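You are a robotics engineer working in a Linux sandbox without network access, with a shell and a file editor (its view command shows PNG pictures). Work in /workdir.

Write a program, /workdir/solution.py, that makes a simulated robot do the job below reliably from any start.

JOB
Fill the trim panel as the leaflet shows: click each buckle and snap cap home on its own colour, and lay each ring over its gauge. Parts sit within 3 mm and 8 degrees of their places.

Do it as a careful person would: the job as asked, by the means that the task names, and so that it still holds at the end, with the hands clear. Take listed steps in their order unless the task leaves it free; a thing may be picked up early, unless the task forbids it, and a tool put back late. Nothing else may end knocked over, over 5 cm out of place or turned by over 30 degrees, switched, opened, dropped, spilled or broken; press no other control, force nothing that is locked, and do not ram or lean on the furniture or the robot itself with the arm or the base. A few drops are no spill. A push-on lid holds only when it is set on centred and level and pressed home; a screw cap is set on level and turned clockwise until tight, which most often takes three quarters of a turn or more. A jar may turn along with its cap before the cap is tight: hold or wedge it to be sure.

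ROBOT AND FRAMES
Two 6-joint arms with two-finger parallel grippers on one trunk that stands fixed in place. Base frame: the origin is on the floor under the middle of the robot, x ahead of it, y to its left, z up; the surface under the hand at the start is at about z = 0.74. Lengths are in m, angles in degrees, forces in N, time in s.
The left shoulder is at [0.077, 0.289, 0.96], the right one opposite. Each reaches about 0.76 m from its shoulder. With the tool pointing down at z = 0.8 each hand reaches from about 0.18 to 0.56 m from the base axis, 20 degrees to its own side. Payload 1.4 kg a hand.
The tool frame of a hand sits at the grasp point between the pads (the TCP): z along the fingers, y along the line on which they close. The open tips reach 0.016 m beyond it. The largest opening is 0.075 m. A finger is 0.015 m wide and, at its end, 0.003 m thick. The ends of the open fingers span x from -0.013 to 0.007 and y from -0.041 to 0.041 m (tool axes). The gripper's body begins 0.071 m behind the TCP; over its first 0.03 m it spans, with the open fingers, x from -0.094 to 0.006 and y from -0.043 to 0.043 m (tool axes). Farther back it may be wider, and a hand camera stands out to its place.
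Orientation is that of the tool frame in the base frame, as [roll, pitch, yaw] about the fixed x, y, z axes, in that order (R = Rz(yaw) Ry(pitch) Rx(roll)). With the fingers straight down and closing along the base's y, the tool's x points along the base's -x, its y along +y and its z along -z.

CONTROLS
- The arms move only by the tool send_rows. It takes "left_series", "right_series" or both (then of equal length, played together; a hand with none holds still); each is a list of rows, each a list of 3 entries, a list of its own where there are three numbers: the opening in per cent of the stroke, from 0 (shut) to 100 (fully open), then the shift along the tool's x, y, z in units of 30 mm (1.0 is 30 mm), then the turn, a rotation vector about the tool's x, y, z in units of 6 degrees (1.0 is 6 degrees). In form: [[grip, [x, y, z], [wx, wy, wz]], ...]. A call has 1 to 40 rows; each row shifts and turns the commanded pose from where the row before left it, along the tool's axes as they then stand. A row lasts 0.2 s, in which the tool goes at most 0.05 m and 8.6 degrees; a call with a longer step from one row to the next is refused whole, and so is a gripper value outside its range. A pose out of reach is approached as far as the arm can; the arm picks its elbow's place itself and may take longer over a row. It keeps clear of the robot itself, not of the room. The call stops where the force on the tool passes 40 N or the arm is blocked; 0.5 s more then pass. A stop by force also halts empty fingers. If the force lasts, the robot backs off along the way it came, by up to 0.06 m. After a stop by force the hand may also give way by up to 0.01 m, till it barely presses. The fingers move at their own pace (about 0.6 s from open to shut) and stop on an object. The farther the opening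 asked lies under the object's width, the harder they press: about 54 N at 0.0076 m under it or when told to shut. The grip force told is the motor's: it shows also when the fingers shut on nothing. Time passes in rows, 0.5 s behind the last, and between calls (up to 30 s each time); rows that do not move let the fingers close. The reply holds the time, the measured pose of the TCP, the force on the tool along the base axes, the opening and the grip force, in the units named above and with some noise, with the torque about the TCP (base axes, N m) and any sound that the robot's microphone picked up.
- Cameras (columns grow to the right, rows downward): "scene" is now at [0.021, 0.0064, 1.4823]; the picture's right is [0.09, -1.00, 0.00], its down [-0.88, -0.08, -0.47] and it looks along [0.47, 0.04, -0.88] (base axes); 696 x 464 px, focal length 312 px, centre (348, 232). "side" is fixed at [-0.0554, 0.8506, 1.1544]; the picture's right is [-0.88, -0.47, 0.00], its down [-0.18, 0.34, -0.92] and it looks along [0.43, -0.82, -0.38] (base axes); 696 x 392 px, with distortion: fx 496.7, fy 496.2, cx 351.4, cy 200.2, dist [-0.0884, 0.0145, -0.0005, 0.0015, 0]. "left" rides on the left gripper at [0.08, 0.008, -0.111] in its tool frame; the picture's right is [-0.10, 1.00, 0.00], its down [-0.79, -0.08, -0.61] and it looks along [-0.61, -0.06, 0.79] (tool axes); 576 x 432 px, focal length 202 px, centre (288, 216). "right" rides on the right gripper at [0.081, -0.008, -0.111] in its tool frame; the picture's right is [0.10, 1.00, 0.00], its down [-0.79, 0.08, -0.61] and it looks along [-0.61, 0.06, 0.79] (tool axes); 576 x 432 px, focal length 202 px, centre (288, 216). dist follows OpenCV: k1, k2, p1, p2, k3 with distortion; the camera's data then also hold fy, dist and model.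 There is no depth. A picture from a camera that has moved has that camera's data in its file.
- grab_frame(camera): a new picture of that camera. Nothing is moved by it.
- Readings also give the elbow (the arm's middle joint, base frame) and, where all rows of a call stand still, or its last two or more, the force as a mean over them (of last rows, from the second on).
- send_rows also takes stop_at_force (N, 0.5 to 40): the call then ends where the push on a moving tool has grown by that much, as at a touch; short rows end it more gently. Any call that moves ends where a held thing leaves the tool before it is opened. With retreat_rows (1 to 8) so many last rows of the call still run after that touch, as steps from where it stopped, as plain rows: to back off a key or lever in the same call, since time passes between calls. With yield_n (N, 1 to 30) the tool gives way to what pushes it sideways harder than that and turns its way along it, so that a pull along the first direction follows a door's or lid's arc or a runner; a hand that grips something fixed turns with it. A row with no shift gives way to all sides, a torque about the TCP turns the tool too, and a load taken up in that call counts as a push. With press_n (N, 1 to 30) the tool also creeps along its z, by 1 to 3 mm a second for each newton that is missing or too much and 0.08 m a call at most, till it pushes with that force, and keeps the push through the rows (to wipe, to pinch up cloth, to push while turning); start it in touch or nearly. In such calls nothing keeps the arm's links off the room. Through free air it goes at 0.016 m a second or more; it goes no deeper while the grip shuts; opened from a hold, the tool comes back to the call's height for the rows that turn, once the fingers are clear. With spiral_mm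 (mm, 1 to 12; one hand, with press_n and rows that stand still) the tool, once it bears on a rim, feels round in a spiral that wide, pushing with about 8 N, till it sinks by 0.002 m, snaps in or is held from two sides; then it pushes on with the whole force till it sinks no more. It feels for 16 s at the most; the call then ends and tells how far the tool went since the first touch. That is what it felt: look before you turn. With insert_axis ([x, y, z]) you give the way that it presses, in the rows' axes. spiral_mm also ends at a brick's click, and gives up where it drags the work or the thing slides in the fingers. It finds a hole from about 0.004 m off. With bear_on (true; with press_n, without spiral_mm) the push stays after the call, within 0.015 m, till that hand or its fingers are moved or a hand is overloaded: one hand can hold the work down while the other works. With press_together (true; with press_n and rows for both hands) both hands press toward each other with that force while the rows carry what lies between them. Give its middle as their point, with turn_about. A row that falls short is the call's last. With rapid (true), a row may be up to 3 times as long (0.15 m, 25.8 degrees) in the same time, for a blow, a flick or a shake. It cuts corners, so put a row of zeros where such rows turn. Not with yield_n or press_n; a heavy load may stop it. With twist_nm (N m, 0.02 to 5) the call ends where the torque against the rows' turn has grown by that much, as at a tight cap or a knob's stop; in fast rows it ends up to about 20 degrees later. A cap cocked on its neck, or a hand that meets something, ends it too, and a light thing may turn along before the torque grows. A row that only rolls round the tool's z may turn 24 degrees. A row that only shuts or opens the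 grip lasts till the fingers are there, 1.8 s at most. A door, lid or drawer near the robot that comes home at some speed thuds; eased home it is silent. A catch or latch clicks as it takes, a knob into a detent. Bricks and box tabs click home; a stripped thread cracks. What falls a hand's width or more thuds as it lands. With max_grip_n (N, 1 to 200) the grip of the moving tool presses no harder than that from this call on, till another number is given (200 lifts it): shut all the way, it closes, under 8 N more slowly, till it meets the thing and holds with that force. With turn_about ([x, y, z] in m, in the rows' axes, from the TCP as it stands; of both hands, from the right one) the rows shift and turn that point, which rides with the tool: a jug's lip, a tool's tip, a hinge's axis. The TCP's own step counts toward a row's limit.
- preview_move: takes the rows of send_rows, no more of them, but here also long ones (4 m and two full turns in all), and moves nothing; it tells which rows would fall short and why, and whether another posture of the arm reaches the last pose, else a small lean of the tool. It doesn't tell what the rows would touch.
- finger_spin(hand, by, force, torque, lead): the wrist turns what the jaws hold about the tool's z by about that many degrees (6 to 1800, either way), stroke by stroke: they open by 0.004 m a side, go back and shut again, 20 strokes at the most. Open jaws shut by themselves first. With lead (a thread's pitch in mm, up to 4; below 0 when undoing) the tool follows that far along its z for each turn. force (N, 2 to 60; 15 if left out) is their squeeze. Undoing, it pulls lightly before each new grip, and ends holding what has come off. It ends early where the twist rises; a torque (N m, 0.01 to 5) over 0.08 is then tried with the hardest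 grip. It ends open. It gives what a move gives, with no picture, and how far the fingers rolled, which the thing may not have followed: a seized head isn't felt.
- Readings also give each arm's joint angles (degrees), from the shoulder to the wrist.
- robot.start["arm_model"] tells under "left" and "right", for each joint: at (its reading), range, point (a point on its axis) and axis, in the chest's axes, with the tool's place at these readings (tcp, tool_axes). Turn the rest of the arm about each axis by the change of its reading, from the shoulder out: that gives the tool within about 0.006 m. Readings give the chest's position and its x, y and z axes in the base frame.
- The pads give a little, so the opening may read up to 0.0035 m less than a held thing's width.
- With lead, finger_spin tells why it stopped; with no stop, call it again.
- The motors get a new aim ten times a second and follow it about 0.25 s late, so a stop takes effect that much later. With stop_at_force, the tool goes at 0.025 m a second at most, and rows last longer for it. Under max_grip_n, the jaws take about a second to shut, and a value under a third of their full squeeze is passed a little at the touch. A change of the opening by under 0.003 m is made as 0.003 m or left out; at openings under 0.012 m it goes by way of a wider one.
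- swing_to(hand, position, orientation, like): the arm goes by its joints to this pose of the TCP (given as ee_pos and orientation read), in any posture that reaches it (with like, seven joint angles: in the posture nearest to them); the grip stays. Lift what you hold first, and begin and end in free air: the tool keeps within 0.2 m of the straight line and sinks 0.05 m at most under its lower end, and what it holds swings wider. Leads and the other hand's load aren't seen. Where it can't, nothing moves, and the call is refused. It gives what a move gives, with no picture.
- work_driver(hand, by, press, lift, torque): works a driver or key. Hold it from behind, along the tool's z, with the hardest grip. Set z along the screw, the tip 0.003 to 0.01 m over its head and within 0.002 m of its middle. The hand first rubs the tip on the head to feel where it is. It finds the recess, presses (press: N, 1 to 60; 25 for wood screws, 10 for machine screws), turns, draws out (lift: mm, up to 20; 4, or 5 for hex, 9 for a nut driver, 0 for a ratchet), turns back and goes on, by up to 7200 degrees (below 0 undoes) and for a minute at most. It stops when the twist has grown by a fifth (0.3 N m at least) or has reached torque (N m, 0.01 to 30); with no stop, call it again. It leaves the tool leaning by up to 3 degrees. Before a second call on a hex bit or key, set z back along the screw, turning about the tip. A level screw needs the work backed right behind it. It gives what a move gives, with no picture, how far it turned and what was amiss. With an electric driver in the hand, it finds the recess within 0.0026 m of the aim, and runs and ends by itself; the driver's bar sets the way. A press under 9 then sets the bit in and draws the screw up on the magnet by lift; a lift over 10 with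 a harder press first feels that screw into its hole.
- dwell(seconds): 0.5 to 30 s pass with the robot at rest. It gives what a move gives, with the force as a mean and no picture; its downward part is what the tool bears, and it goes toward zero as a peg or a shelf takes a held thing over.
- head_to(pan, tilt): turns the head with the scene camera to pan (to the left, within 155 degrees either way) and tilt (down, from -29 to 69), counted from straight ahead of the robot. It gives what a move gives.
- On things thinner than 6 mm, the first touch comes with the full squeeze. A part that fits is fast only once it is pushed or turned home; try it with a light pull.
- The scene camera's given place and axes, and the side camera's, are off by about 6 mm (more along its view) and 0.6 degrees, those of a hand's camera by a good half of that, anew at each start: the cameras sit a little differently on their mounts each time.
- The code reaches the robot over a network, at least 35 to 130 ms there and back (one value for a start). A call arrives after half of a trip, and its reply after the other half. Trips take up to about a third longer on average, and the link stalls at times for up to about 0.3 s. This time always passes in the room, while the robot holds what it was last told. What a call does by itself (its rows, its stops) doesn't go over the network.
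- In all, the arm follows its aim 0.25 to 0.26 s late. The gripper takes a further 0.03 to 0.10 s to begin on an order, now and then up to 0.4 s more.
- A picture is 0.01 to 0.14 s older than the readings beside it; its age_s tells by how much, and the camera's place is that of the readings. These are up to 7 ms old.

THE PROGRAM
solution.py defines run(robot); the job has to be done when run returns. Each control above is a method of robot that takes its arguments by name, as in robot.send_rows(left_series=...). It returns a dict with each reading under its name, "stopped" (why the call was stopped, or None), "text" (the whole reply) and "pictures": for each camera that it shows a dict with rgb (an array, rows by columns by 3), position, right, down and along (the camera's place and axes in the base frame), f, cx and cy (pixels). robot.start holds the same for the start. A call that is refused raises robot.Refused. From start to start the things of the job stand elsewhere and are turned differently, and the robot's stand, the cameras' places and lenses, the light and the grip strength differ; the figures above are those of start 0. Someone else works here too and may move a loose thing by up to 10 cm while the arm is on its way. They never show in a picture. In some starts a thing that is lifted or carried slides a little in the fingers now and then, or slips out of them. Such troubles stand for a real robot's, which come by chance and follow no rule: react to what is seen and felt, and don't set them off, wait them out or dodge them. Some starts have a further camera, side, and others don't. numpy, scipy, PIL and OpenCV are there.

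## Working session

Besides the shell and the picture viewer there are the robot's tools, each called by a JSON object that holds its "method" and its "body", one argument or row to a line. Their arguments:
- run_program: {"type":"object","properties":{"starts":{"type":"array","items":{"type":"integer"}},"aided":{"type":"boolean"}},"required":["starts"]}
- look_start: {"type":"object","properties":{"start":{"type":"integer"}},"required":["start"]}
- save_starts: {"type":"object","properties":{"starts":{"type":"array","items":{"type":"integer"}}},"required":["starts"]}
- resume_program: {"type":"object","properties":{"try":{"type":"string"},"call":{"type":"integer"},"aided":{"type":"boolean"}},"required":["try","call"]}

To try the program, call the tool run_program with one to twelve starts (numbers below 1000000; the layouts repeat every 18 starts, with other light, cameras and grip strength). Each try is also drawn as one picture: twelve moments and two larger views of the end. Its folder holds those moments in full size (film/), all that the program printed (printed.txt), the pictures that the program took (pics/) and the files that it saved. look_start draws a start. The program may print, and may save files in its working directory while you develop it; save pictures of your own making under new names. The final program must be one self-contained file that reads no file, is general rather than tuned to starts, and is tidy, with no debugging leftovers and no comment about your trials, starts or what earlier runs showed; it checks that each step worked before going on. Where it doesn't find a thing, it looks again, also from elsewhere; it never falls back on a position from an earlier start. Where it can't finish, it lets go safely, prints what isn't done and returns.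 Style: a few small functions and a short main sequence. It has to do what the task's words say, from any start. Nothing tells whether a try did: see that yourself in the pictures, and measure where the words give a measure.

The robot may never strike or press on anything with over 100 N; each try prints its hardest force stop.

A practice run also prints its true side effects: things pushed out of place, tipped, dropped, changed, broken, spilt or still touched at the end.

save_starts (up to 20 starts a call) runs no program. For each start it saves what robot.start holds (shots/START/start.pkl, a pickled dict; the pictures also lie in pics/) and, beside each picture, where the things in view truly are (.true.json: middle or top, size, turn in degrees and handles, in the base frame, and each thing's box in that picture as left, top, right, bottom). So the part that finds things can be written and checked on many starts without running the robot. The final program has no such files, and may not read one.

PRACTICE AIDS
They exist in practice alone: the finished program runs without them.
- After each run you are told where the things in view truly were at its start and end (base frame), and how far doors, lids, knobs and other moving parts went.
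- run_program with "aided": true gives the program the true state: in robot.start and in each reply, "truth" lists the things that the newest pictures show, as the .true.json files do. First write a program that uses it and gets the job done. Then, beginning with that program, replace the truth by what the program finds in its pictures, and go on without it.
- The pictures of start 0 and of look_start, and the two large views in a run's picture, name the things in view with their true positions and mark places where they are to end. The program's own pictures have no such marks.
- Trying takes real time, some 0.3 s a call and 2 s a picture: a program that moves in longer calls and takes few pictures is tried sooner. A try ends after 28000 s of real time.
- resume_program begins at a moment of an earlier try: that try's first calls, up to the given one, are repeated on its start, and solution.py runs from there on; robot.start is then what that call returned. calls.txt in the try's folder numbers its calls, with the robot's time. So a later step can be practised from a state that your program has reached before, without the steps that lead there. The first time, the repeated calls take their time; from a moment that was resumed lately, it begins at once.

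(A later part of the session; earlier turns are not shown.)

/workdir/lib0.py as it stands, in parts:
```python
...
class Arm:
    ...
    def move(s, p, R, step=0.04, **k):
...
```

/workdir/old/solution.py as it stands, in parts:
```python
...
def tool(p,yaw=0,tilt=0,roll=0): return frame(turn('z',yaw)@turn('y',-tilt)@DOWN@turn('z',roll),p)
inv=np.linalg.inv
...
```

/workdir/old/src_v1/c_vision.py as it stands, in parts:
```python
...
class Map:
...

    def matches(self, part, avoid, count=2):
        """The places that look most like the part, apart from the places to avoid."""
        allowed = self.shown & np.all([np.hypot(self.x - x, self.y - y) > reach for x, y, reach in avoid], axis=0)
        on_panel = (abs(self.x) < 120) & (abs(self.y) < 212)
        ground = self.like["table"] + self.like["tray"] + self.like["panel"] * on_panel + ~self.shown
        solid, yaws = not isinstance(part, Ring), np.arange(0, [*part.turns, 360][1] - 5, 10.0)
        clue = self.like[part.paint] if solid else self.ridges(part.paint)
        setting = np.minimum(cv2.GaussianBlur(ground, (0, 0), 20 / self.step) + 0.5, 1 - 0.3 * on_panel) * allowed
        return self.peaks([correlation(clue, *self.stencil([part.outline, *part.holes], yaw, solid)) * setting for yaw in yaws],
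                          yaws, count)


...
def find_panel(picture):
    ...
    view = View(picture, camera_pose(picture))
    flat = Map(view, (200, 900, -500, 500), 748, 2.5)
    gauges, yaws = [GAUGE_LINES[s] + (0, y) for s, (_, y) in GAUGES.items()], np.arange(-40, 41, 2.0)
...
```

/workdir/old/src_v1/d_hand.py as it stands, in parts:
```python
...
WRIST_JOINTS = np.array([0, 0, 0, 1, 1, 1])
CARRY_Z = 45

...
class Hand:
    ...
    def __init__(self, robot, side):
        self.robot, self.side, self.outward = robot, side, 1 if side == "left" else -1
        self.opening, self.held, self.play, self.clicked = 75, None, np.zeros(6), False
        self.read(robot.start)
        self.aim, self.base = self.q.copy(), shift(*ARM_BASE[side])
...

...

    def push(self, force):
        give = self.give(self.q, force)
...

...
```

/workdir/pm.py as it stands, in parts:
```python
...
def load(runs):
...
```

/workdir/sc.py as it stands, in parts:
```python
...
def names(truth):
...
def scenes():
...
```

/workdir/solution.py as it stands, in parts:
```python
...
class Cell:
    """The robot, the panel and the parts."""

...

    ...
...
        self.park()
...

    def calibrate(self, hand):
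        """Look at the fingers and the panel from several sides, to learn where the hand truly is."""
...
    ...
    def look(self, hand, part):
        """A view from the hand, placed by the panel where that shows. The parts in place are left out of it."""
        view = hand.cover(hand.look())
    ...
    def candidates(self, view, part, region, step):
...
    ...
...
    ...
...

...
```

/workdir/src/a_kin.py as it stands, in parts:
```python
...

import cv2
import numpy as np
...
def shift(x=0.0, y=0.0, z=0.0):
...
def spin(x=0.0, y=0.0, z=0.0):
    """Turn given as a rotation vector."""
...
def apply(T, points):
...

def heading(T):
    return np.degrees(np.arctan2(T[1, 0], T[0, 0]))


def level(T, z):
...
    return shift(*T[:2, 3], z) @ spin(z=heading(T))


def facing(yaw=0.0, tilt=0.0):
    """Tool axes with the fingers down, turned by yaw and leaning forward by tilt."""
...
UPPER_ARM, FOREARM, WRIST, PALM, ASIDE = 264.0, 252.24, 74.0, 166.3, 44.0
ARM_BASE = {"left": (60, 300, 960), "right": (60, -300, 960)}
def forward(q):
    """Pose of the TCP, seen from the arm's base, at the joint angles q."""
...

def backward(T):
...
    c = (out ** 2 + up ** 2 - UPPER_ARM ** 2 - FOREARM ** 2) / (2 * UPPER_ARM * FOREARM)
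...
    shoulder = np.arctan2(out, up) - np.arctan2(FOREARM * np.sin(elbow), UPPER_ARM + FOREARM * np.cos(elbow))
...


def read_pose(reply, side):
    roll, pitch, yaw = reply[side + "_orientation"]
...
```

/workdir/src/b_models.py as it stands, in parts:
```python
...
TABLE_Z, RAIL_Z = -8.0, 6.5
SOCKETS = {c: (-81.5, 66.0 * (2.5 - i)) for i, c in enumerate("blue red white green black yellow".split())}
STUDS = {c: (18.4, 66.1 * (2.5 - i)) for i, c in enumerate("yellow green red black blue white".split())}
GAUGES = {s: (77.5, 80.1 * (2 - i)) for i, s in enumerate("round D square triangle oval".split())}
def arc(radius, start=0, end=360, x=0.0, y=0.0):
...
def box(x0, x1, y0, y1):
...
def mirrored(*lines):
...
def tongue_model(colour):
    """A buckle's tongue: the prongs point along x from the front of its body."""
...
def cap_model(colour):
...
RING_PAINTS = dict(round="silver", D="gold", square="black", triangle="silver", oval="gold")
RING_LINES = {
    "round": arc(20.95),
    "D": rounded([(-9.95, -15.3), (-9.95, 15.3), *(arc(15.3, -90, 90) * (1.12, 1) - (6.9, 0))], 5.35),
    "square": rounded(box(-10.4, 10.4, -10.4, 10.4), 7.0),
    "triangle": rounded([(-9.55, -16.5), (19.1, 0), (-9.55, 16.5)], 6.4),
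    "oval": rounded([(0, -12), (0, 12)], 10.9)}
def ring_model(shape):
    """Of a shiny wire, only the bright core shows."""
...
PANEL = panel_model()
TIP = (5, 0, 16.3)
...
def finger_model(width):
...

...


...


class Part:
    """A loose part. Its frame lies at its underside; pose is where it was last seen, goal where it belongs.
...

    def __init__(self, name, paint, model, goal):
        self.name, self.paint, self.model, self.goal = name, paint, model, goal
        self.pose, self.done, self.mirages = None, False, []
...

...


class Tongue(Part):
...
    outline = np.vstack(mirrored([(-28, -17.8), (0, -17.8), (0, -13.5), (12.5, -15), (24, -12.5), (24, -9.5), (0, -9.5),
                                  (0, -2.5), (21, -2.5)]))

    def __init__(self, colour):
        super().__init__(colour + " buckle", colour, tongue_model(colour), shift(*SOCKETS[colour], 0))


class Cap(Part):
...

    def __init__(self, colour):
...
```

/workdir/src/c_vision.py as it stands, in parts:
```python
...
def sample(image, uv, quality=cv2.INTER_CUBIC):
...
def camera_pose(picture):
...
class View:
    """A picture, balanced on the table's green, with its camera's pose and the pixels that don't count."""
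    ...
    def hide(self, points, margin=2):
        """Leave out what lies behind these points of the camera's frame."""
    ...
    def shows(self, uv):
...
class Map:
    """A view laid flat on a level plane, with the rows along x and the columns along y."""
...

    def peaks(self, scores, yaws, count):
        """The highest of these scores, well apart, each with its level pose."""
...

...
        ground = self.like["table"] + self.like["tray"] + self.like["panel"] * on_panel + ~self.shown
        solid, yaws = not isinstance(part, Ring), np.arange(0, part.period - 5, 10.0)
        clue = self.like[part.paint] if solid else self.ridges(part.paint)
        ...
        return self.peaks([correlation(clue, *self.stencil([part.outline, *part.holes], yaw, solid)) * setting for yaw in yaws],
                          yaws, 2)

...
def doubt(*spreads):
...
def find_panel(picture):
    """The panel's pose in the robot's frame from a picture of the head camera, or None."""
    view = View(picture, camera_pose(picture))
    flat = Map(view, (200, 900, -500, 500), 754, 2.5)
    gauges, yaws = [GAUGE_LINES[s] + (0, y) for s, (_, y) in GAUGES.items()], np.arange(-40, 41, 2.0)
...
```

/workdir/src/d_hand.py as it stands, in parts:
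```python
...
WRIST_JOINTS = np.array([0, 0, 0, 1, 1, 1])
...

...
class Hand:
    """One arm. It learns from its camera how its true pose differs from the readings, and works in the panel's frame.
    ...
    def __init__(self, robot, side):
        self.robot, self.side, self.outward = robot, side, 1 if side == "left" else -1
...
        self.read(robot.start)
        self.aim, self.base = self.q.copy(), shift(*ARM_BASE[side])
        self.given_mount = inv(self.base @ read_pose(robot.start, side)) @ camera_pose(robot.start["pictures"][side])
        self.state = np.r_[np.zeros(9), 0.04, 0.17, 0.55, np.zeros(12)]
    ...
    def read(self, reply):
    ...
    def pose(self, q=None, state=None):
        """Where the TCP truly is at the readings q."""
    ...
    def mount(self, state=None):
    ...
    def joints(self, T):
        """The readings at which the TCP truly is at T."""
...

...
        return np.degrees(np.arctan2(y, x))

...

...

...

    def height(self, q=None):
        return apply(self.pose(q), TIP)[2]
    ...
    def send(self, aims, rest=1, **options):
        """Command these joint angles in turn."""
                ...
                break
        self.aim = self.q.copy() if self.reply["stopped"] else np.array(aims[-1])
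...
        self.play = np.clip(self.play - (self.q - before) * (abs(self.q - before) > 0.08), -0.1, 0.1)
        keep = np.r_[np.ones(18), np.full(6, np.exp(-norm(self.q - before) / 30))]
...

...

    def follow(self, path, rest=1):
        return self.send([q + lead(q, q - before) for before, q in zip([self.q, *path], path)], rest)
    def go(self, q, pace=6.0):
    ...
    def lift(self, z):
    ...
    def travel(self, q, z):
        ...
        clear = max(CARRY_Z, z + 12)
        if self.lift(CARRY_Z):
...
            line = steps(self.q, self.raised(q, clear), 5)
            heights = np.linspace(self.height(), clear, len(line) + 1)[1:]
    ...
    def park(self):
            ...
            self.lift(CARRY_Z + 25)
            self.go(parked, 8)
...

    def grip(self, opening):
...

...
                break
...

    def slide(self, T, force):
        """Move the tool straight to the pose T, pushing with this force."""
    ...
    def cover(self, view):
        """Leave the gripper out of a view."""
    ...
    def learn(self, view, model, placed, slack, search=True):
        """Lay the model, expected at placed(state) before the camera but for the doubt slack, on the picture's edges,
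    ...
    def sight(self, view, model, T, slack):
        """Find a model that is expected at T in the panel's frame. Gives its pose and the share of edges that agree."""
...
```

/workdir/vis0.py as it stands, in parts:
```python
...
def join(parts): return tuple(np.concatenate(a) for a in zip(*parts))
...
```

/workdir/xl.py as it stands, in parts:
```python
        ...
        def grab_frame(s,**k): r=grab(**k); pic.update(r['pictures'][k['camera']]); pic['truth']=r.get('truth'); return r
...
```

{"method": "run_program", "body": {
  "starts": [0],
  "aided": true
}}

```text
start 0: the program ran to its end; ended at 141 s after 99 calls; force stops 1, the hardest at 40 N; side effects: none; picture: runs/024_start0/film.png
truly, at the start (base frame, m): round ring middle [0.421, -0.311, 0.757], turned -83.0 degrees; d-shaped ring middle [0.328, -0.234, 0.757], turned -83.0 degrees; square ring middle [0.492, -0.214, 0.757], turned -83.0 degrees; triangle ring middle [0.343, -0.321, 0.757], turned -83.0 degrees; oval ring middle [0.41, -0.224, 0.757], turned -83.0 degrees; buckle tongue middle [0.41, 0.45, 0.746], turned -113.0 degrees; buckle tongue middle [0.313, 0.313, 0.746], turned -83.0 degrees; buckle tongue middle [0.557, 0.334, 0.746], turned -100.0 degrees; buckle tongue middle [0.479, 0.321, 0.746], turned -66.0 degrees; buckle tongue middle [0.317, 0.404, 0.746], turned -71.0 degrees; buckle tongue middle [0.39, 0.312, 0.746], turned -82.0 degrees; snap cap middle [0.276, 0.076, 0.745], turned -66.0 degrees; snap cap middle [0.281, -0.132, 0.745], turned 90.0 degrees; snap cap middle [0.425, -0.396, 0.745], turned 27.0 degrees; snap cap middle [0.283, 0.128, 0.745], turned 146.0 degrees; snap cap middle [0.314, 0.016, 0.745], turned 164.0 degrees
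truly, at the end (base frame, m): round ring middle [0.421, -0.311, 0.757], turned -83.0 degrees; d-shaped ring middle [0.328, -0.234, 0.757], turned -83.0 degrees; square ring middle [0.492, -0.214, 0.757], turned -83.0 degrees; triangle ring middle [0.343, -0.321, 0.757], turned -83.0 degrees; oval ring middle [0.41, -0.224, 0.757], turned -83.0 degrees; buckle tongue middle [0.41, 0.45, 0.746], turned -113.0 degrees; buckle tongue middle [0.313, 0.313, 0.746], turned -83.0 degrees; buckle tongue middle [0.557, 0.334, 0.746], turned -100.0 degrees; buckle tongue middle [0.479, 0.321, 0.746], turned -66.0 degrees; buckle tongue middle [0.317, 0.404, 0.746], turned -71.0 degrees; buckle tongue middle [0.39, 0.312, 0.746], turned -82.0 degrees; snap cap middle [0.276, 0.076, 0.745], turned -66.0 degrees; snap cap middle [0.281, -0.132, 0.745], turned 90.0 degrees; snap cap middle [0.425, -0.396, 0.745], turned 27.0 degrees; snap cap middle [0.283, 0.128, 0.745], turned 146.0 degrees; snap cap middle [0.314, 0.016, 0.745], turned 164.0 degrees
CHECKPOINT 14 calibrated
swung [ 0.04 -0.09  0.09 -0.21 -0.01  0.  ]
    tilt 40 0 true tilt 39.8 tip [ 190.96 -516.33   -8.15] cam [  56.83 -481.88   35.86] [-15.68  62.05  55.17  23.67  -0.2   -0.6 ] [-0.04  2.5  -0.32  0.01  0.01 -0.  ]
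swung [ 0.11 -0.04  0.04 -0.47 -0.    0.  ]
    tilt 46 0 true tilt 45.9 tip [ 191.08 -519.45   -7.93] cam [  53.45 -482.96   21.08] [-16.22  59.07  65.24  10.47  -0.19  -0.3 ] [-0.02  2.45 -0.3  -0.    0.   -0.  ]
swung [-0.03  0.   -0.03 -0.26 -0.12 -0.1 ]
    tilt 50 0 true tilt 50.0 tip [ 190.86 -520.09   -7.59] cam [  51.79 -482.45   11.32] [-16.17  57.83  70.98   1.92   0.19  -0.2 ] [-0.04  2.38 -0.29  0.01 -0.09 -0.  ]
swung [ 0.01  0.05  0.01 -0.3   0.1   0.  ]
    tilt 54 0 true tilt 53.9 tip [ 190.82 -518.8    -7.16] cam [  50.68 -481.43    1.75] [-16.11  57.14  75.96  -6.33  -0.1   -0.2 ] [-0.02  2.39 -0.29  0.    0.   -0.  ]
swung [ 0.07  0.1   0.01 -0.4  -0.09  0.1 ]
    tilt 58 0 true tilt 58.8 tip [ 193.4  -519.88    2.18] cam [  53.06 -482.34   -1.23] [-16.17  56.15  80.08 -14.53  -0.01  -0.3 ] [ 0.05  2.87 -0.26 -0.03  0.01 -0.  ]
swung [ 0.09 -0.03 -0.05 -0.01  0.1   0.3 ]
    tilt 55 90 true tilt 55.1 tip [ 190.79 -520.12   -6.8 ] cam [ 115.05 -415.34   59.53] [-22.27  60.02  84.27 -18.53  -4.81  86.3 ] [-0.    2.29 -0.31  0.09 -0.    0.  ]
swung [ 0.08  0.01 -0.03 -0.3   0.11  0.  ]
    tilt 62 90 true tilt 63.7 tip [ 193.1  -518.69   -6.33] cam [ 108.65 -411.46   43.49] [-22.18  63.91  87.44 -34.14  -5.3   86.7 ] [-0.01  2.14 -0.29  0.3  -0.    0.  ]
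swung [ 0.08 -0.03  0.02 -0.57  0.11 -0.  ]
    STOPPED stopped in row 2 (right hand): the force on the tool passed its limit at 40 N (the readings are from after the stop); the commanded pose is now the measured one
    tilt 68 90 true tilt 69.0 tip [ 193.8  -519.9     2.17] cam [ 105.25 -411.81   42.05] [-22.45  65.68  88.7  -42.44  -5.93  87.4 ] [0. 0. 0. 0. 0. 0.]
swung [-0.07 -0.01  0.16 -0.09 -0.09 -0.2 ]
    tilt 62 -90 true tilt 62.5 tip [ 190.94 -521.88   -6.39] cam [  66.03 -565.17   53.94] [ -9.77  63.39  86.7  -31.85   5.98 -87.4 ] [-0.    2.29 -0.28  0.    0.01  0.  ]
swung [-0.08 -0.03 -0.04 -0.21 -0.08 -0.  ]
    tilt 68 -90 true tilt 69.4 tip [ 192.37 -520.46    0.88] cam [  61.32 -562.18   47.79] [ -9.47  66.19  88.46 -43.04   6.3  -87.7 ] [ 0.06  2.36 -0.3   1.02  0.1   0.  ]
```

```bash
cd /workdir; cp -r src old/src_v1; python - <<'E'
import re
p='src/a_kin.py'; s=open(p).read()
a=s.index('def backward'); b=s.index('def read_pose')
s=s[:a]+'''def backward(T):
    """Joint angles for one or many poses of the TCP; the elbow's is negative where the pose is too far."""
    X, Y, Z = np.moveaxis(T[..., :3, :], (-2, -1), (0, 1))
    x, y, z = (row[3] - ASIDE * row[0] - PALM * row[2] for row in (X, Y, Z))
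    yaw = np.arctan2(y, x)
    ahead, across = X * np.cos(yaw) + Y * np.sin(yaw), Y * np.cos(yaw) - X * np.sin(yaw)
    pitch = np.arctan2(ahead[2], Z[2]) % (2 * np.pi)
    out, up = np.hypot(x, y) - 20 - WRIST * np.sin(pitch), z - WRIST * np.cos(pitch)
    c = (out ** 2 + up ** 2 - UPPER_ARM ** 2 - FOREARM ** 2) / (2 * UPPER_ARM * FOREARM)
    elbow = np.arccos(np.clip(c, -1, 1)) - np.arccosh(np.maximum(c, 1))
    shoulder = np.arctan2(out, up) - np.arctan2(FOREARM * np.sin(elbow), UPPER_ARM + FOREARM * np.cos(elbow))
    side, roll = -np.arcsin(np.clip(across[2], -1, 1)), np.arctan2(across[0], across[1])
    return np.degrees([yaw, shoulder, elbow, pitch - shoulder - elbow, side, roll])


'''+s[b:]
s=s.replace('''def facing(''','''def heading(T):
    return np.degrees(np.arctan2(T[1, 0], T[0, 0]))


def level(T, z):
    """The pose laid flat at the height z."""
    return shift(*T[:2, 3], z) @ spin(z=heading(T))


def facing(''')
open(p,'w').write(s)

p='src/b_models.py'; s=open(p).read()
a=s.index('\n\nclass Part')
s=s[:a].rstrip()+'''


def depth_in_panel(x, y):
    """How far inside the outline of the panel and its two tabs a point lies."""
    return np.maximum(np.minimum(117 - abs(x), 210 - abs(y)), np.minimum(12 - abs(x), 233 - abs(y)))


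Grasp = namedtuple("Grasp", "tool width awkward")


class Part:
    """A loose part. Its frame lies at its underside; pose is where it was last seen, goal where it belongs.
    It is alike after a turn by period, may rest at the levels and is gripped with the fingertips at the height tip.
    grips are the turns of the fingers, each with their shift forward and how awkward that is."""
    levels, grips, holes, wire = (TABLE_Z, 0.0), [(0, 0, 0)], [], 0

    def __init__(self, name, paint, model, goal):
        self.name, self.paint, self.model, self.goal = name, paint, model, goal
        self.pose, self.done, self.mirages = None, False, []
        self.radius = norm(self.outline, axis=1).max() + self.wire / 2
        self.hull = np.vstack([np.insert(self.outline * 1.1, 2, z, axis=1) for z in (0, self.height)])
        self.alike = np.array([spin(z=turn) for turn in range(0, 360, self.period)])
        self.grasps = [self.grasp(*grip, tilt) for grip in self.grips for tilt in range(8, 51, 2)]

    def grasp(self, turn, forward, awkward, tilt):
        across, T = self.outline @ spin(z=turn)[:2, 1], facing(0, tilt) @ shift(z=-10.5)
        middle = shift(forward, (across.max() + across.min()) / 2, self.tip - apply(T, TIP)[2])
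        return Grasp(spin(z=turn) @ middle @ T, np.ptp(across) + self.wire, awkward + (tilt / 30) ** 2)


class Tongue(Part):
    period, tip, height, grips, holes = 360, 1.5, 12, [(0, -13, 0), (180, 13, 1)], [box(-13.5, -10, -12.5, 12.5)]
    outline = np.vstack(mirrored([(-28, -17.8), (0, -17.8), (0, -13.5), (12.5, -15), (24, -12.5), (24, -9.5), (0, -9.5),
                                  (0, -2.5), (21, -2.5)]))

    def __init__(self, colour):
        super().__init__(colour + " buckle", colour, tongue_model(colour), shift(*SOCKETS[colour], 0))


class Cap(Part):
    period, tip, height, outline = 15, 1.5, 10, arc(9.75)

    def __init__(self, colour):
        super().__init__(colour + " cap", colour, cap_model(colour), shift(*STUDS[colour], 3))


class Ring(Part):
    levels, tip, height, wire = (RAIL_Z, TABLE_Z, 0.0), -1.5, 5, 5

    def __init__(self, shape):
        self.outline, self.period = RING_LINES[shape], dict(round=15, square=90, triangle=120, oval=180, D=360)[shape]
        self.grips = dict(round=[(0, 0, 0)], square=[(0, 0, 0), (0, -8, 2)], oval=[(0, 0, 0), (90, 0, 0)],
                          triangle=[(0, -9.5, 2), (30, 0, 0), (-30, 0, 0)],
                          D=[(0, -8, 0), (12, -6, 1), (-12, -6, 1), (24, -4, 2), (-24, -4, 2), (180, 8, 0)])[shape]
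        super().__init__(shape + " ring", RING_PAINTS[shape], ring_model(shape), shift(*GAUGES[shape], 0))

'''
open(p,'w').write(s)
p='src/a_kin.py'; s=open(p).read(); open(p,'w').write('from collections import namedtuple\n\n'+s)

p='src/c_vision.py'; s=open(p).read()
s=s.replace('''        on_panel = (abs(self.x) < 120) & (abs(self.y) < 212)
''','''        on_panel = depth_in_panel(self.x, self.y) > -3
''').replace('np.arange(0, [*part.turns, 360][1] - 5, 10.0)','np.arange(0, part.period - 5, 10.0)')
s=s.replace('''    def matches(self, part, avoid, count=2):
        """The places that look most like the part, apart from the places to avoid."""
        allowed = self.shown & np.all([np.hypot(self.x - x, self.y - y) > reach for x, y, reach in avoid], axis=0)
        on_panel = depth_in_panel(self.x, self.y) > -3
''','''    def matches(self, part, avoid, on_panel):
        """The places on the panel, or off it, that look most like the part, apart from the places to avoid."""
        allowed = self.shown & ((depth_in_panel(self.x, self.y) > -3) == on_panel)
        for x, y, reach in avoid:
            allowed &= np.hypot(self.x - x, self.y - y) > reach
''').replace('''                          yaws, count)''','''                          yaws, 2)''')
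s=s.replace('Map(view, (200, 900, -500, 500), 748, 2.5)','Map(view, (200, 900, -500, 500), 754, 2.5)')
open(p,'w').write(s)

p='src/d_hand.py'; s=open(p).read()
s=s.replace('CARRY_Z = 45','CARRY_Z = 38')
s=s.replace('''        self.opening, self.held, self.play, self.clicked = 75, None, np.zeros(6), False
''','''        self.opening, self.held, self.play, self.clicked, self.adrift = 75, None, np.zeros(6), False, True
''')
s=s.replace('''        self.aim = self.q.copy() if self.reply["stopped"] else np.array(aims[-1])
''','''        self.aim = self.q.copy() if self.reply["stopped"] else np.array(aims[-1])
        self.adrift |= bool(self.reply["stopped"])
''')
s=s.replace('''    def follow(self''','''    def anchor(self):
        """Rows count from the last command, which a stop of either arm resets. Give the arm a known one again."""
        T, self.aim, self.adrift = shift(*ARM_BASE[self.side]) @ forward(self.q), self.q.copy(), False
        angles = [np.degrees(np.arctan2(T[2, 1], T[2, 2])), -np.degrees(np.arcsin(T[2, 0])), heading(T)]
        self.read(self.robot.swing_to(hand=self.side, position=(T[:3, 3] / 1000).tolist(), orientation=[*map(float, angles)],
                                      like=self.reply[self.side + "_joint angles"]))

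    def follow(self''')
s=s.replace('''        if self.lift(CARRY_Z):
            line''','''        if self.lift(CARRY_Z):
            if self.adrift:
                self.anchor()
            line''')
s=s.replace('''            self.go(parked, 8)
''','''            self.go(parked, 8)
        self.adrift = True
''')
a=s.index('    def push('); b=s.index('    def slide')
s=s[:a]+'''    def press(self, direction, forces):
        """Push in short strokes of growing force till something clicks home. Tells whether it did."""
        for force in forces:
            if self.clicked:
                break
            q, give = self.q.copy(), self.give(self.q, force * np.array(direction))
            self.send([q + give, q + give, q + give * 3 / force])
        return self.clicked

'''+s[b:]
s=s.replace('''    def height(self''','''    def bearing(self, T):
        x, y = T[:2, 3] - self.base[:2, 3]
        return np.degrees(np.arctan2(y, x))

    def distance(self, T):
        return norm(T[..., :2, 3] - self.base[:2, 3], axis=-1)

    def strain(self, T):
        """How hard it is to hold the tool at these poses, the camera off the work and the body off the leaflet."""
        q = backward(inv(self.base) @ T)
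        camera, front = T[..., 2, :] @ self.given_mount[:, 3], T[..., 0, :] @ (-94, 0, -71, 1)
        beyond = np.max([16 - q[2], q[3] - 92, abs(q[4]) - 65, abs(q[5]) - 100, 21 - camera], axis=0)
        return ((np.maximum(0, 55 - q[2]) / 12) ** 2 + (q[4] / 30) ** 2 + (q[5] / 70) ** 2
                + (np.clip(front - 125, 0, 70) / 15) ** 2 + (beyond > 0) * (TOO_HARD + 3 * beyond))

    def vantage(self, place, turn=0, tilt=12):
        """Readings with the tool at this place, leaning no more than it must."""
        poses = np.array([place @ facing(self.bearing(place) + turn, t) for t in range(tilt, 50, 3)])
        return self.joints(poses[self.strain(poses).argmin()])

    def height(self''')
s=s.replace('CARRY_Z = 38','CARRY_Z, TOO_HARD = 38, 100')
open(p,'w').write(s)
E
cat > src/e_cell.py <<'E'

# ---------------------------------------------------------------- the work place

EXACT = doubt(0.1, 0.1, 0.1, 0.02, 0.02, 0.02)
TABLE = (-280, 280, -640, 640)
HEAD_POSES = (0, 58), (12, 54), (-12, 62), (-20, 52), (20, 60)


class Cell:
    """The robot, the panel and the parts."""

    def __init__(self, robot):
        self.robot, self.hands = robot, [Hand(robot, "left"), Hand(robot, "right")]
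        self.parts = [*map(Tongue, SOCKETS), *map(Cap, STUDS), *map(Ring, GAUGES)]
        self.panel = self.scene = None

    def park(self, but=None):
        for hand in self.hands:
            if hand is not but:
                hand.park()

    def survey(self, number=0):
        """Look at the table with the head camera, the arms out of the way. Tells whether the panel showed."""
        self.park()
        for pan, tilt in np.roll(HEAD_POSES, -number, axis=0).tolist():
            self.robot.head_to(pan=pan, tilt=tilt)
            picture = self.robot.grab_frame(camera="scene")["pictures"]["scene"]
            panel = find_panel(picture)
            if panel is not None:
                self.panel, self.scene = panel, View(picture, inv(panel) @ camera_pose(picture))
                return True
        return False

    def calibrate(self, hand):
        """Look at the fingers and the panel from several sides, to learn where the hand truly is."""
        hand.base = inv(level(self.panel, 740 - TABLE_Z)) @ hand.base
        for x, y, z, turn, tilt in ((-60, 60, 130, 0, 15), (-100, 0, 75, 20, 8), (20, 130, 70, -20, 38), (-120, 140, 60, 10, 0)):
            hand.go(hand.vantage(shift(x, y * hand.outward, z), turn * hand.outward, tilt))
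            view = hand.look()
            hand.learn(view, finger_model(hand.width), lambda state: inv(hand.mount(state)), EXACT)
            hand.sight(hand.cover(view), PANEL, np.eye(4), EXACT)
        hand.park()

    def look(self, hand, part):
        """A view from the hand, placed by the panel where that shows. The parts in place are left out of it."""
        view = hand.cover(hand.look())
        for other in self.parts:
            if other.done and other is not part:
                view.hide(apply(inv(view.pose) @ other.goal, other.hull), 1)
        hidden = view.hidden.copy()
        view.hide(apply(inv(view.pose) @ (part.pose if hand.held is None else hand.pose() @ hand.held), part.hull), 4)
        hand.sight(view, PANEL, np.eye(4), EXACT)
        view.hidden = hidden
        return view

    def candidates(self, view, part, region, step):
        """Poses at which the part may be in this view, with their scores, the likeliest first."""
        avoid = [(*other.goal[:2, 3], other.radius) for other in self.parts if other.done] + part.mirages
        avoid += [(x + 16, y, 22) for x, y in SOCKETS.values()] + [(x, y, 9) for x, y in STUDS.values()]
        found = [(score, shift(z=z) @ T) for z in part.levels
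                 for score, T in Map(view, region, z + 0.6 * part.height, step).matches(part, avoid, z == 0)]
        return sorted((f for f in found if f[0] > 0.15), key=lambda f: -f[0])

    def room(self, part, points):
        """How far these points of the table are from its edge and from all things but this part."""
        flat = Map(self.scene, TABLE, TABLE_Z, 3)
        own = np.hypot(flat.x - part.pose[0, 3], flat.y - part.pose[1, 3]) < part.radius + 12
        free = ((flat.like["table"] > 0.5) | own) & (depth_in_panel(flat.x, flat.y) < 0)
        room = 3 * cv2.distanceTransform(cv2.medianBlur(free.astype(np.uint8), 3), cv2.DIST_L2, 5)
        return sample(room, (points - TABLE[::2])[..., ::-1] / 3, cv2.INTER_LINEAR)

    def rests(self, part):
        """Poses at which the part could be put down on the table, and how cramped each is."""
        points = np.mgrid[-197:100:10, -420:421:15].transpose(1, 2, 0)
        spare = self.room(part, points) - part.radius
        turns = [spin(z=turn) for turn in range(-90, min(91, part.period - 90), 15)]
        poses = [shift(*point, TABLE_Z) @ turn for point in points[spare >= min(12, spare.max())] for turn in turns]
        return np.array(poses), np.repeat((np.maximum(0, 26 - spare[spare >= min(12, spare.max())]) / 5) ** 2, len(turns))


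# ---------------------------------------------------------------- planning

Move = namedtuple("Move", "cost hand grasp start end final")
RELAY_COST = 4


def holds(hand, part, places):
    """The strain of holding the part, by place, by turn that leaves it the same, and by grasp."""
    tools, widths, awkward = map(np.array, zip(*part.grasps))
    tools = places[:, None, None] @ part.alike[:, None] @ tools
    corners = np.array([[(x, side * (w / 2 + 12), 10.5, 1) for x in (-8, 8) for side in (-1, 1)] for w in widths])
    x, y, z = np.moveaxis(tools[..., :3, :] @ corners.transpose(0, 2, 1), -2, 0)
    on_edge = np.clip(depth_in_panel(x, y).max(-1) + 4, 0, 12) ** 2 / 2 * (places[:, None, None, 2, 3] < -4)
    return hand.strain(tools) + awkward + on_edge


def plan(cell, part):
    """The easiest next move of the part: to its goal, or to a rest from which it can be brought there better."""
    rests, cramped = cell.rests(part)
    ends, moves = np.array([part.goal, *rests]), []
    put = np.array([holds(hand, part, ends) for hand in cell.hands])
    put[:, 0] += [(max(0, np.degrees(np.arccos(-grasp.tool[2, 2])) - 34) / 4) ** 2 for grasp in part.grasps]
    least = put.min(2)
    onward = np.r_[0, (least[:, 1:] + least[:, :1]).min((0, 2)) + cramped + RELAY_COST]
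    for i, hand in enumerate(cell.hands):
        take = holds(hand, part, part.pose[None])[0]
        total = take.min(0) + least[i] + onward[:, None]
        end, k = np.unravel_index(total.argmin(), total.shape)
        start = part.pose @ part.alike[take[:, k].argmin()] if take.min() < TOO_HARD else None
        moves.append(Move(total.min(), hand, part.grasps[k], start, ends[end] @ part.alike[put[i, end, :, k].argmin()], end == 0))
    return min(moves, key=lambda move: move.cost)

E
cat > pl.py <<'E'
from sc import *
import json,sys
SC={int(n.split('start')[1])%18:g for n,g in scenes()}
PC={0:(446,50),1:(545,-109),2:(447,-42),3:(490,-7),4:(497,44),5:(540,-47),6:(598,-50),7:(500,48),8:(606,-37),9:(598,-96),10:(495,6),11:(510,-53),12:(460,41),13:(596,-61),14:(491,53),15:(600,45),16:(548,110),17:(505,58)}
class R: pass
def tiltof(g): return np.degrees(np.arccos(-g.tool[2,2]))
for n in sorted(SC) if len(sys.argv)<2 else map(int,sys.argv[1:]):
    r=R(); r.start=pickle.load(open('shots/%d/start.pkl'%n,'rb')); cell=Cell(r); g=SC[n]
    pic=g['pictures']['scene']; P=find_panel(pic); cell.panel=P; cell.scene=View(pic,inv(P)@camera_pose(pic))
    for h in cell.hands: h.base=inv(shift(*PC[n],748))@h.base
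    T=names(g['truth']); out=[]; t0=time.time()
    for p in cell.parts:
        c=cell.candidates(cell.scene,p,TABLE,2); t=T.get(p.name.replace('buckle','tongue')); p.pose=c[0][1]; bad=''
        if t:
            xy=1000*np.array(t['centre'][:2])-PC[n]
            if norm(xy-p.pose[:2,3])>22: bad='!!%d'%norm(xy-p.pose[:2,3]); p.pose=shift(*xy,p.levels[0])@spin(z=t['yaw']+90)
        s=p.name[:3]+p.name.split()[1][0]+bad+':'
        for _ in range(3):
            m=plan(cell,p)
            if m.start is None: s+='FAR%d'%m.hand.distance(p.pose); break
            s+='%s%d/%d'%(m.hand.side[0],tiltof(m.grasp),m.cost)
            if m.final: break
            p.pose=m.end; s+='>(%d,%d)'%tuple(m.end[:2,3])
        out.append(s)
    print(n,'%.0fs'%(time.time()-t0),' '.join(out))
E
cat src/[a-e]*.py xl.py > solution.py; python pl.py; python - <<'E'
import json,glob
for n in range(18):
    f=glob.glob('/workdir/shots/%d/pics/*scene*.true.json'%n)[0]; t=json.load(open(f)); t=t if isinstance(t,list) else t.get('things',t)
    print(n,sorted({x['centre'][2] for x in t}),end=' ')
E
```

```text
0 36s blub:l7/0 redb:l7/0 whib:l34/4 greb:l7/0 blab:l7/0 yelb:l18/1 yelc:l7/0 grec:l11/0 redc:r25/1 blac:l14/0 bluc:r10/0 whic:r7/0 rour:r7/4>(-167,-120)l7/0 D rr:r7/6>(-167,-120)l18/1 squr:r34/4 trir:r22/1 ovar:r24/1
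1 38s blub:l7/0 redb:l14/0 whib:l48/13>(73,405)l27/2 greb:l48/13>(-167,-75)r7/1 blab:l7/7>(-167,45)r7/0 yelb:r36/5 yelc:l27/1 grec:l34/2 redc:r25/1 blac:r34/2 bluc:FAR701 whic:r15/0 rour:r24/9>(-167,-75)l36/4 D rr:r38/7 squr:r34/3 trir:r29/3 ovar:r27/2
2 41s blub:l7/0 redb:l7/0 whib:l34/5 greb:l7/0 blab:l24/3 yelb:l7/9>(-67,270)r36/4 yelc:l7/0 grec:l7/0 redc:r14/0 blac:r14/0 bluc:r7/0 whic:r7/0 rour:r38/5 D rr:r32/4 squr:r24/3 trir:r18/1 ovar:r24/1
5 45s blub:l7/0 redb:l7/0 whib:l20/1 greb:l25/2 blab:l7/7>(-167,-15)r7/0 yelb:l7/7>(-167,-15)r7/0 yelc:l29/2 grec:l25/1 redc!!607:r48/19>(-137,-345)r29/2 blac:r24/1 bluc:r24/1 whic:r15/0 rour:r24/8>(-167,15)l34/2 D rr:r7/11>(-167,-60)l36/6 squr:r38/6 trir:r32/4 ovar:r27/2
6 36s blub:l10/0 redb:l18/1 whib:l40/12 greb:l38/9 blab:l45/15>(-177,-195)r7/0 yelb:l45/15>(-177,-195)r7/0 yelc:l36/3 grec:l36/4 redc:r38/5 blac:r34/3 bluc:r29/2 whic:r36/3 rour:r15/16>(-177,30)l40/9 D rr:r7/26>(-177,-195)l45/21 squr:r45/21 trir:r40/10 ovar:r38/5
7 35s blub:l7/0 redb:l7/0 whib:l14/0 greb:l7/0 blab:l14/0 yelb:l27/3 yelc:l10/0 grec:l11/0 redc:l15/0 blac:l24/1 bluc:l48/14>(-177,-210)r20/0 whic:r15/0 rour:r7/5>(-167,-45)l22/1 D rr:r7/6>(-167,-225)l24/1 squr:r7/7>(-167,-225)l32/2 trir:r32/3 ovar:r25/1
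8 39s blub:l11/0 redb:l18/0 whib:FAR705 greb:l36/5 blab:l7/12>(-177,90)r14/0 yelb:l14/13>(-177,90)r14/0 yelc:l34/2 grec:l36/4 redc:r40/8 blac:r36/4 bluc:r34/2 whic:r29/2 rour:r27/17>(-177,90)l40/10 D rr:r15/28>(-177,90)l45/21 squr:r48/28 trir:r42/12 ovar:r38/7
9 33s blub:l14/0 redb:l24/1 whib:l34/4 greb:l48/13>(-167,-15)r7/1 blab:l22/8>(-177,-15)r7/0 yelb:l22/8>(-177,-15)r7/0 yelc:l36/3 grec:l38/6 redc:r36/3 blac:r32/2 bluc:r27/1 whic:FAR713 rour:r15/19>(-167,-15)l44/14 D rr:r45/23 squr:r42/13 trir:r38/8 ovar:r36/4
11 39s blub:l7/0 redb:l7/0 whib:l34/4 greb:l36/7 blab:l36/7 yelb:l7/7>(-167,-30)r7/0 yelc:l29/2 grec:l22/1 redc:r24/1 blac:r18/0 bluc:r11/0 whic:r7/8 rour:r7/5>(-167,-75)l27/1 D rr:r38/7 squr!!26:r34/3 trir:r25/2 ovar:r24/1
13 46s blub:l10/0 redb:l18/1 whib:l48/15>(-167,225)l27/2 greb:l36/6 blab:l7/7>(-177,45)r7/0 yelb:l24/8>(-167,15)r7/0 yelc:r7/6>(-157,-15)l34/2 grec:l36/4 redc:FAR715 blac:r34/2 bluc:r29/2 whic:r27/1 rour!!25:r36/17>(-167,0)l40/10 D rr!!22:r14/26>(-167,-120)l45/21 squr:r45/24 trir!!22:r38/9 ovar:r36/5
14 44s blub:l7/0 redb:l7/0 whib:l34/4 greb:l7/0 blab:l10/0 yelb:l25/2 yelc:l7/0 grec:l10/0 redc:l14/0 blac:l20/1 bluc:l48/28>(-127,-270)r18/0 whic:r11/0 rour:r7/5>(-167,-150)l20/1 D rr:r7/6>(-167,-150)l22/1 squr:r7/6>(-167,-150)l29/2 trir:r29/3 ovar:r25/1
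15 47s blub:l11/0 redb:l7/0 whib:l36/4 greb:FAR671 blab:l34/3 yelb:l10/7>(-167,-45)r10/0 yelc:l32/2 grec:l32/2 redc:l36/4 blac:l38/6 bluc:FAR697 whic:r34/3 rour:r34/12>(-167,-120)l38/5 D rr:r7/14>(-167,-120)l40/8 squr:r42/32>(-177,-45)l45/23 trir:r45/21 ovar:r42/12
16 37s blub:l10/0 redb:l7/0 whib:l40/10 greb:l32/3 blab:l11/0 yelb:l24/2 yelc:l15/0 grec:l18/0 redc:l22/1 blac:l25/1 bluc:l32/2 whic:r27/1 rour:r20/6>(-177,-270)l27/1 D rr:r7/7>(-167,-285)l29/2 squr:r44/12>(-167,-285)l34/3 trir:r7/10>(-167,-315)l38/6 ovar:r38/6
0 [0.745, 0.746, 0.757] 1 [0.745, 0.746, 0.757] 2 [0.745, 0.746, 0.757] 3 [0.745, 0.746, 0.757] 4 [0.745, 0.746, 0.757] 5 [0.745, 0.746, 0.757] 6 [0.745, 0.746, 0.757] 7 [0.745, 0.746, 0.757] 8 [0.745, 0.746, 0.757] 9 [0.745, 0.746, 0.757] 10 [0.745, 0.746, 0.757] 11 [0.745, 0.746, 0.757] 12 [0.745, 0.746, 0.757] 13 [0.745, 0.746, 0.757] 14 [0.745, 0.746, 0.757] 15 [0.745, 0.746, 0.757] 16 [0.745, 0.746, 0.757] 17 [0.745, 0.746, 0.757] 
```

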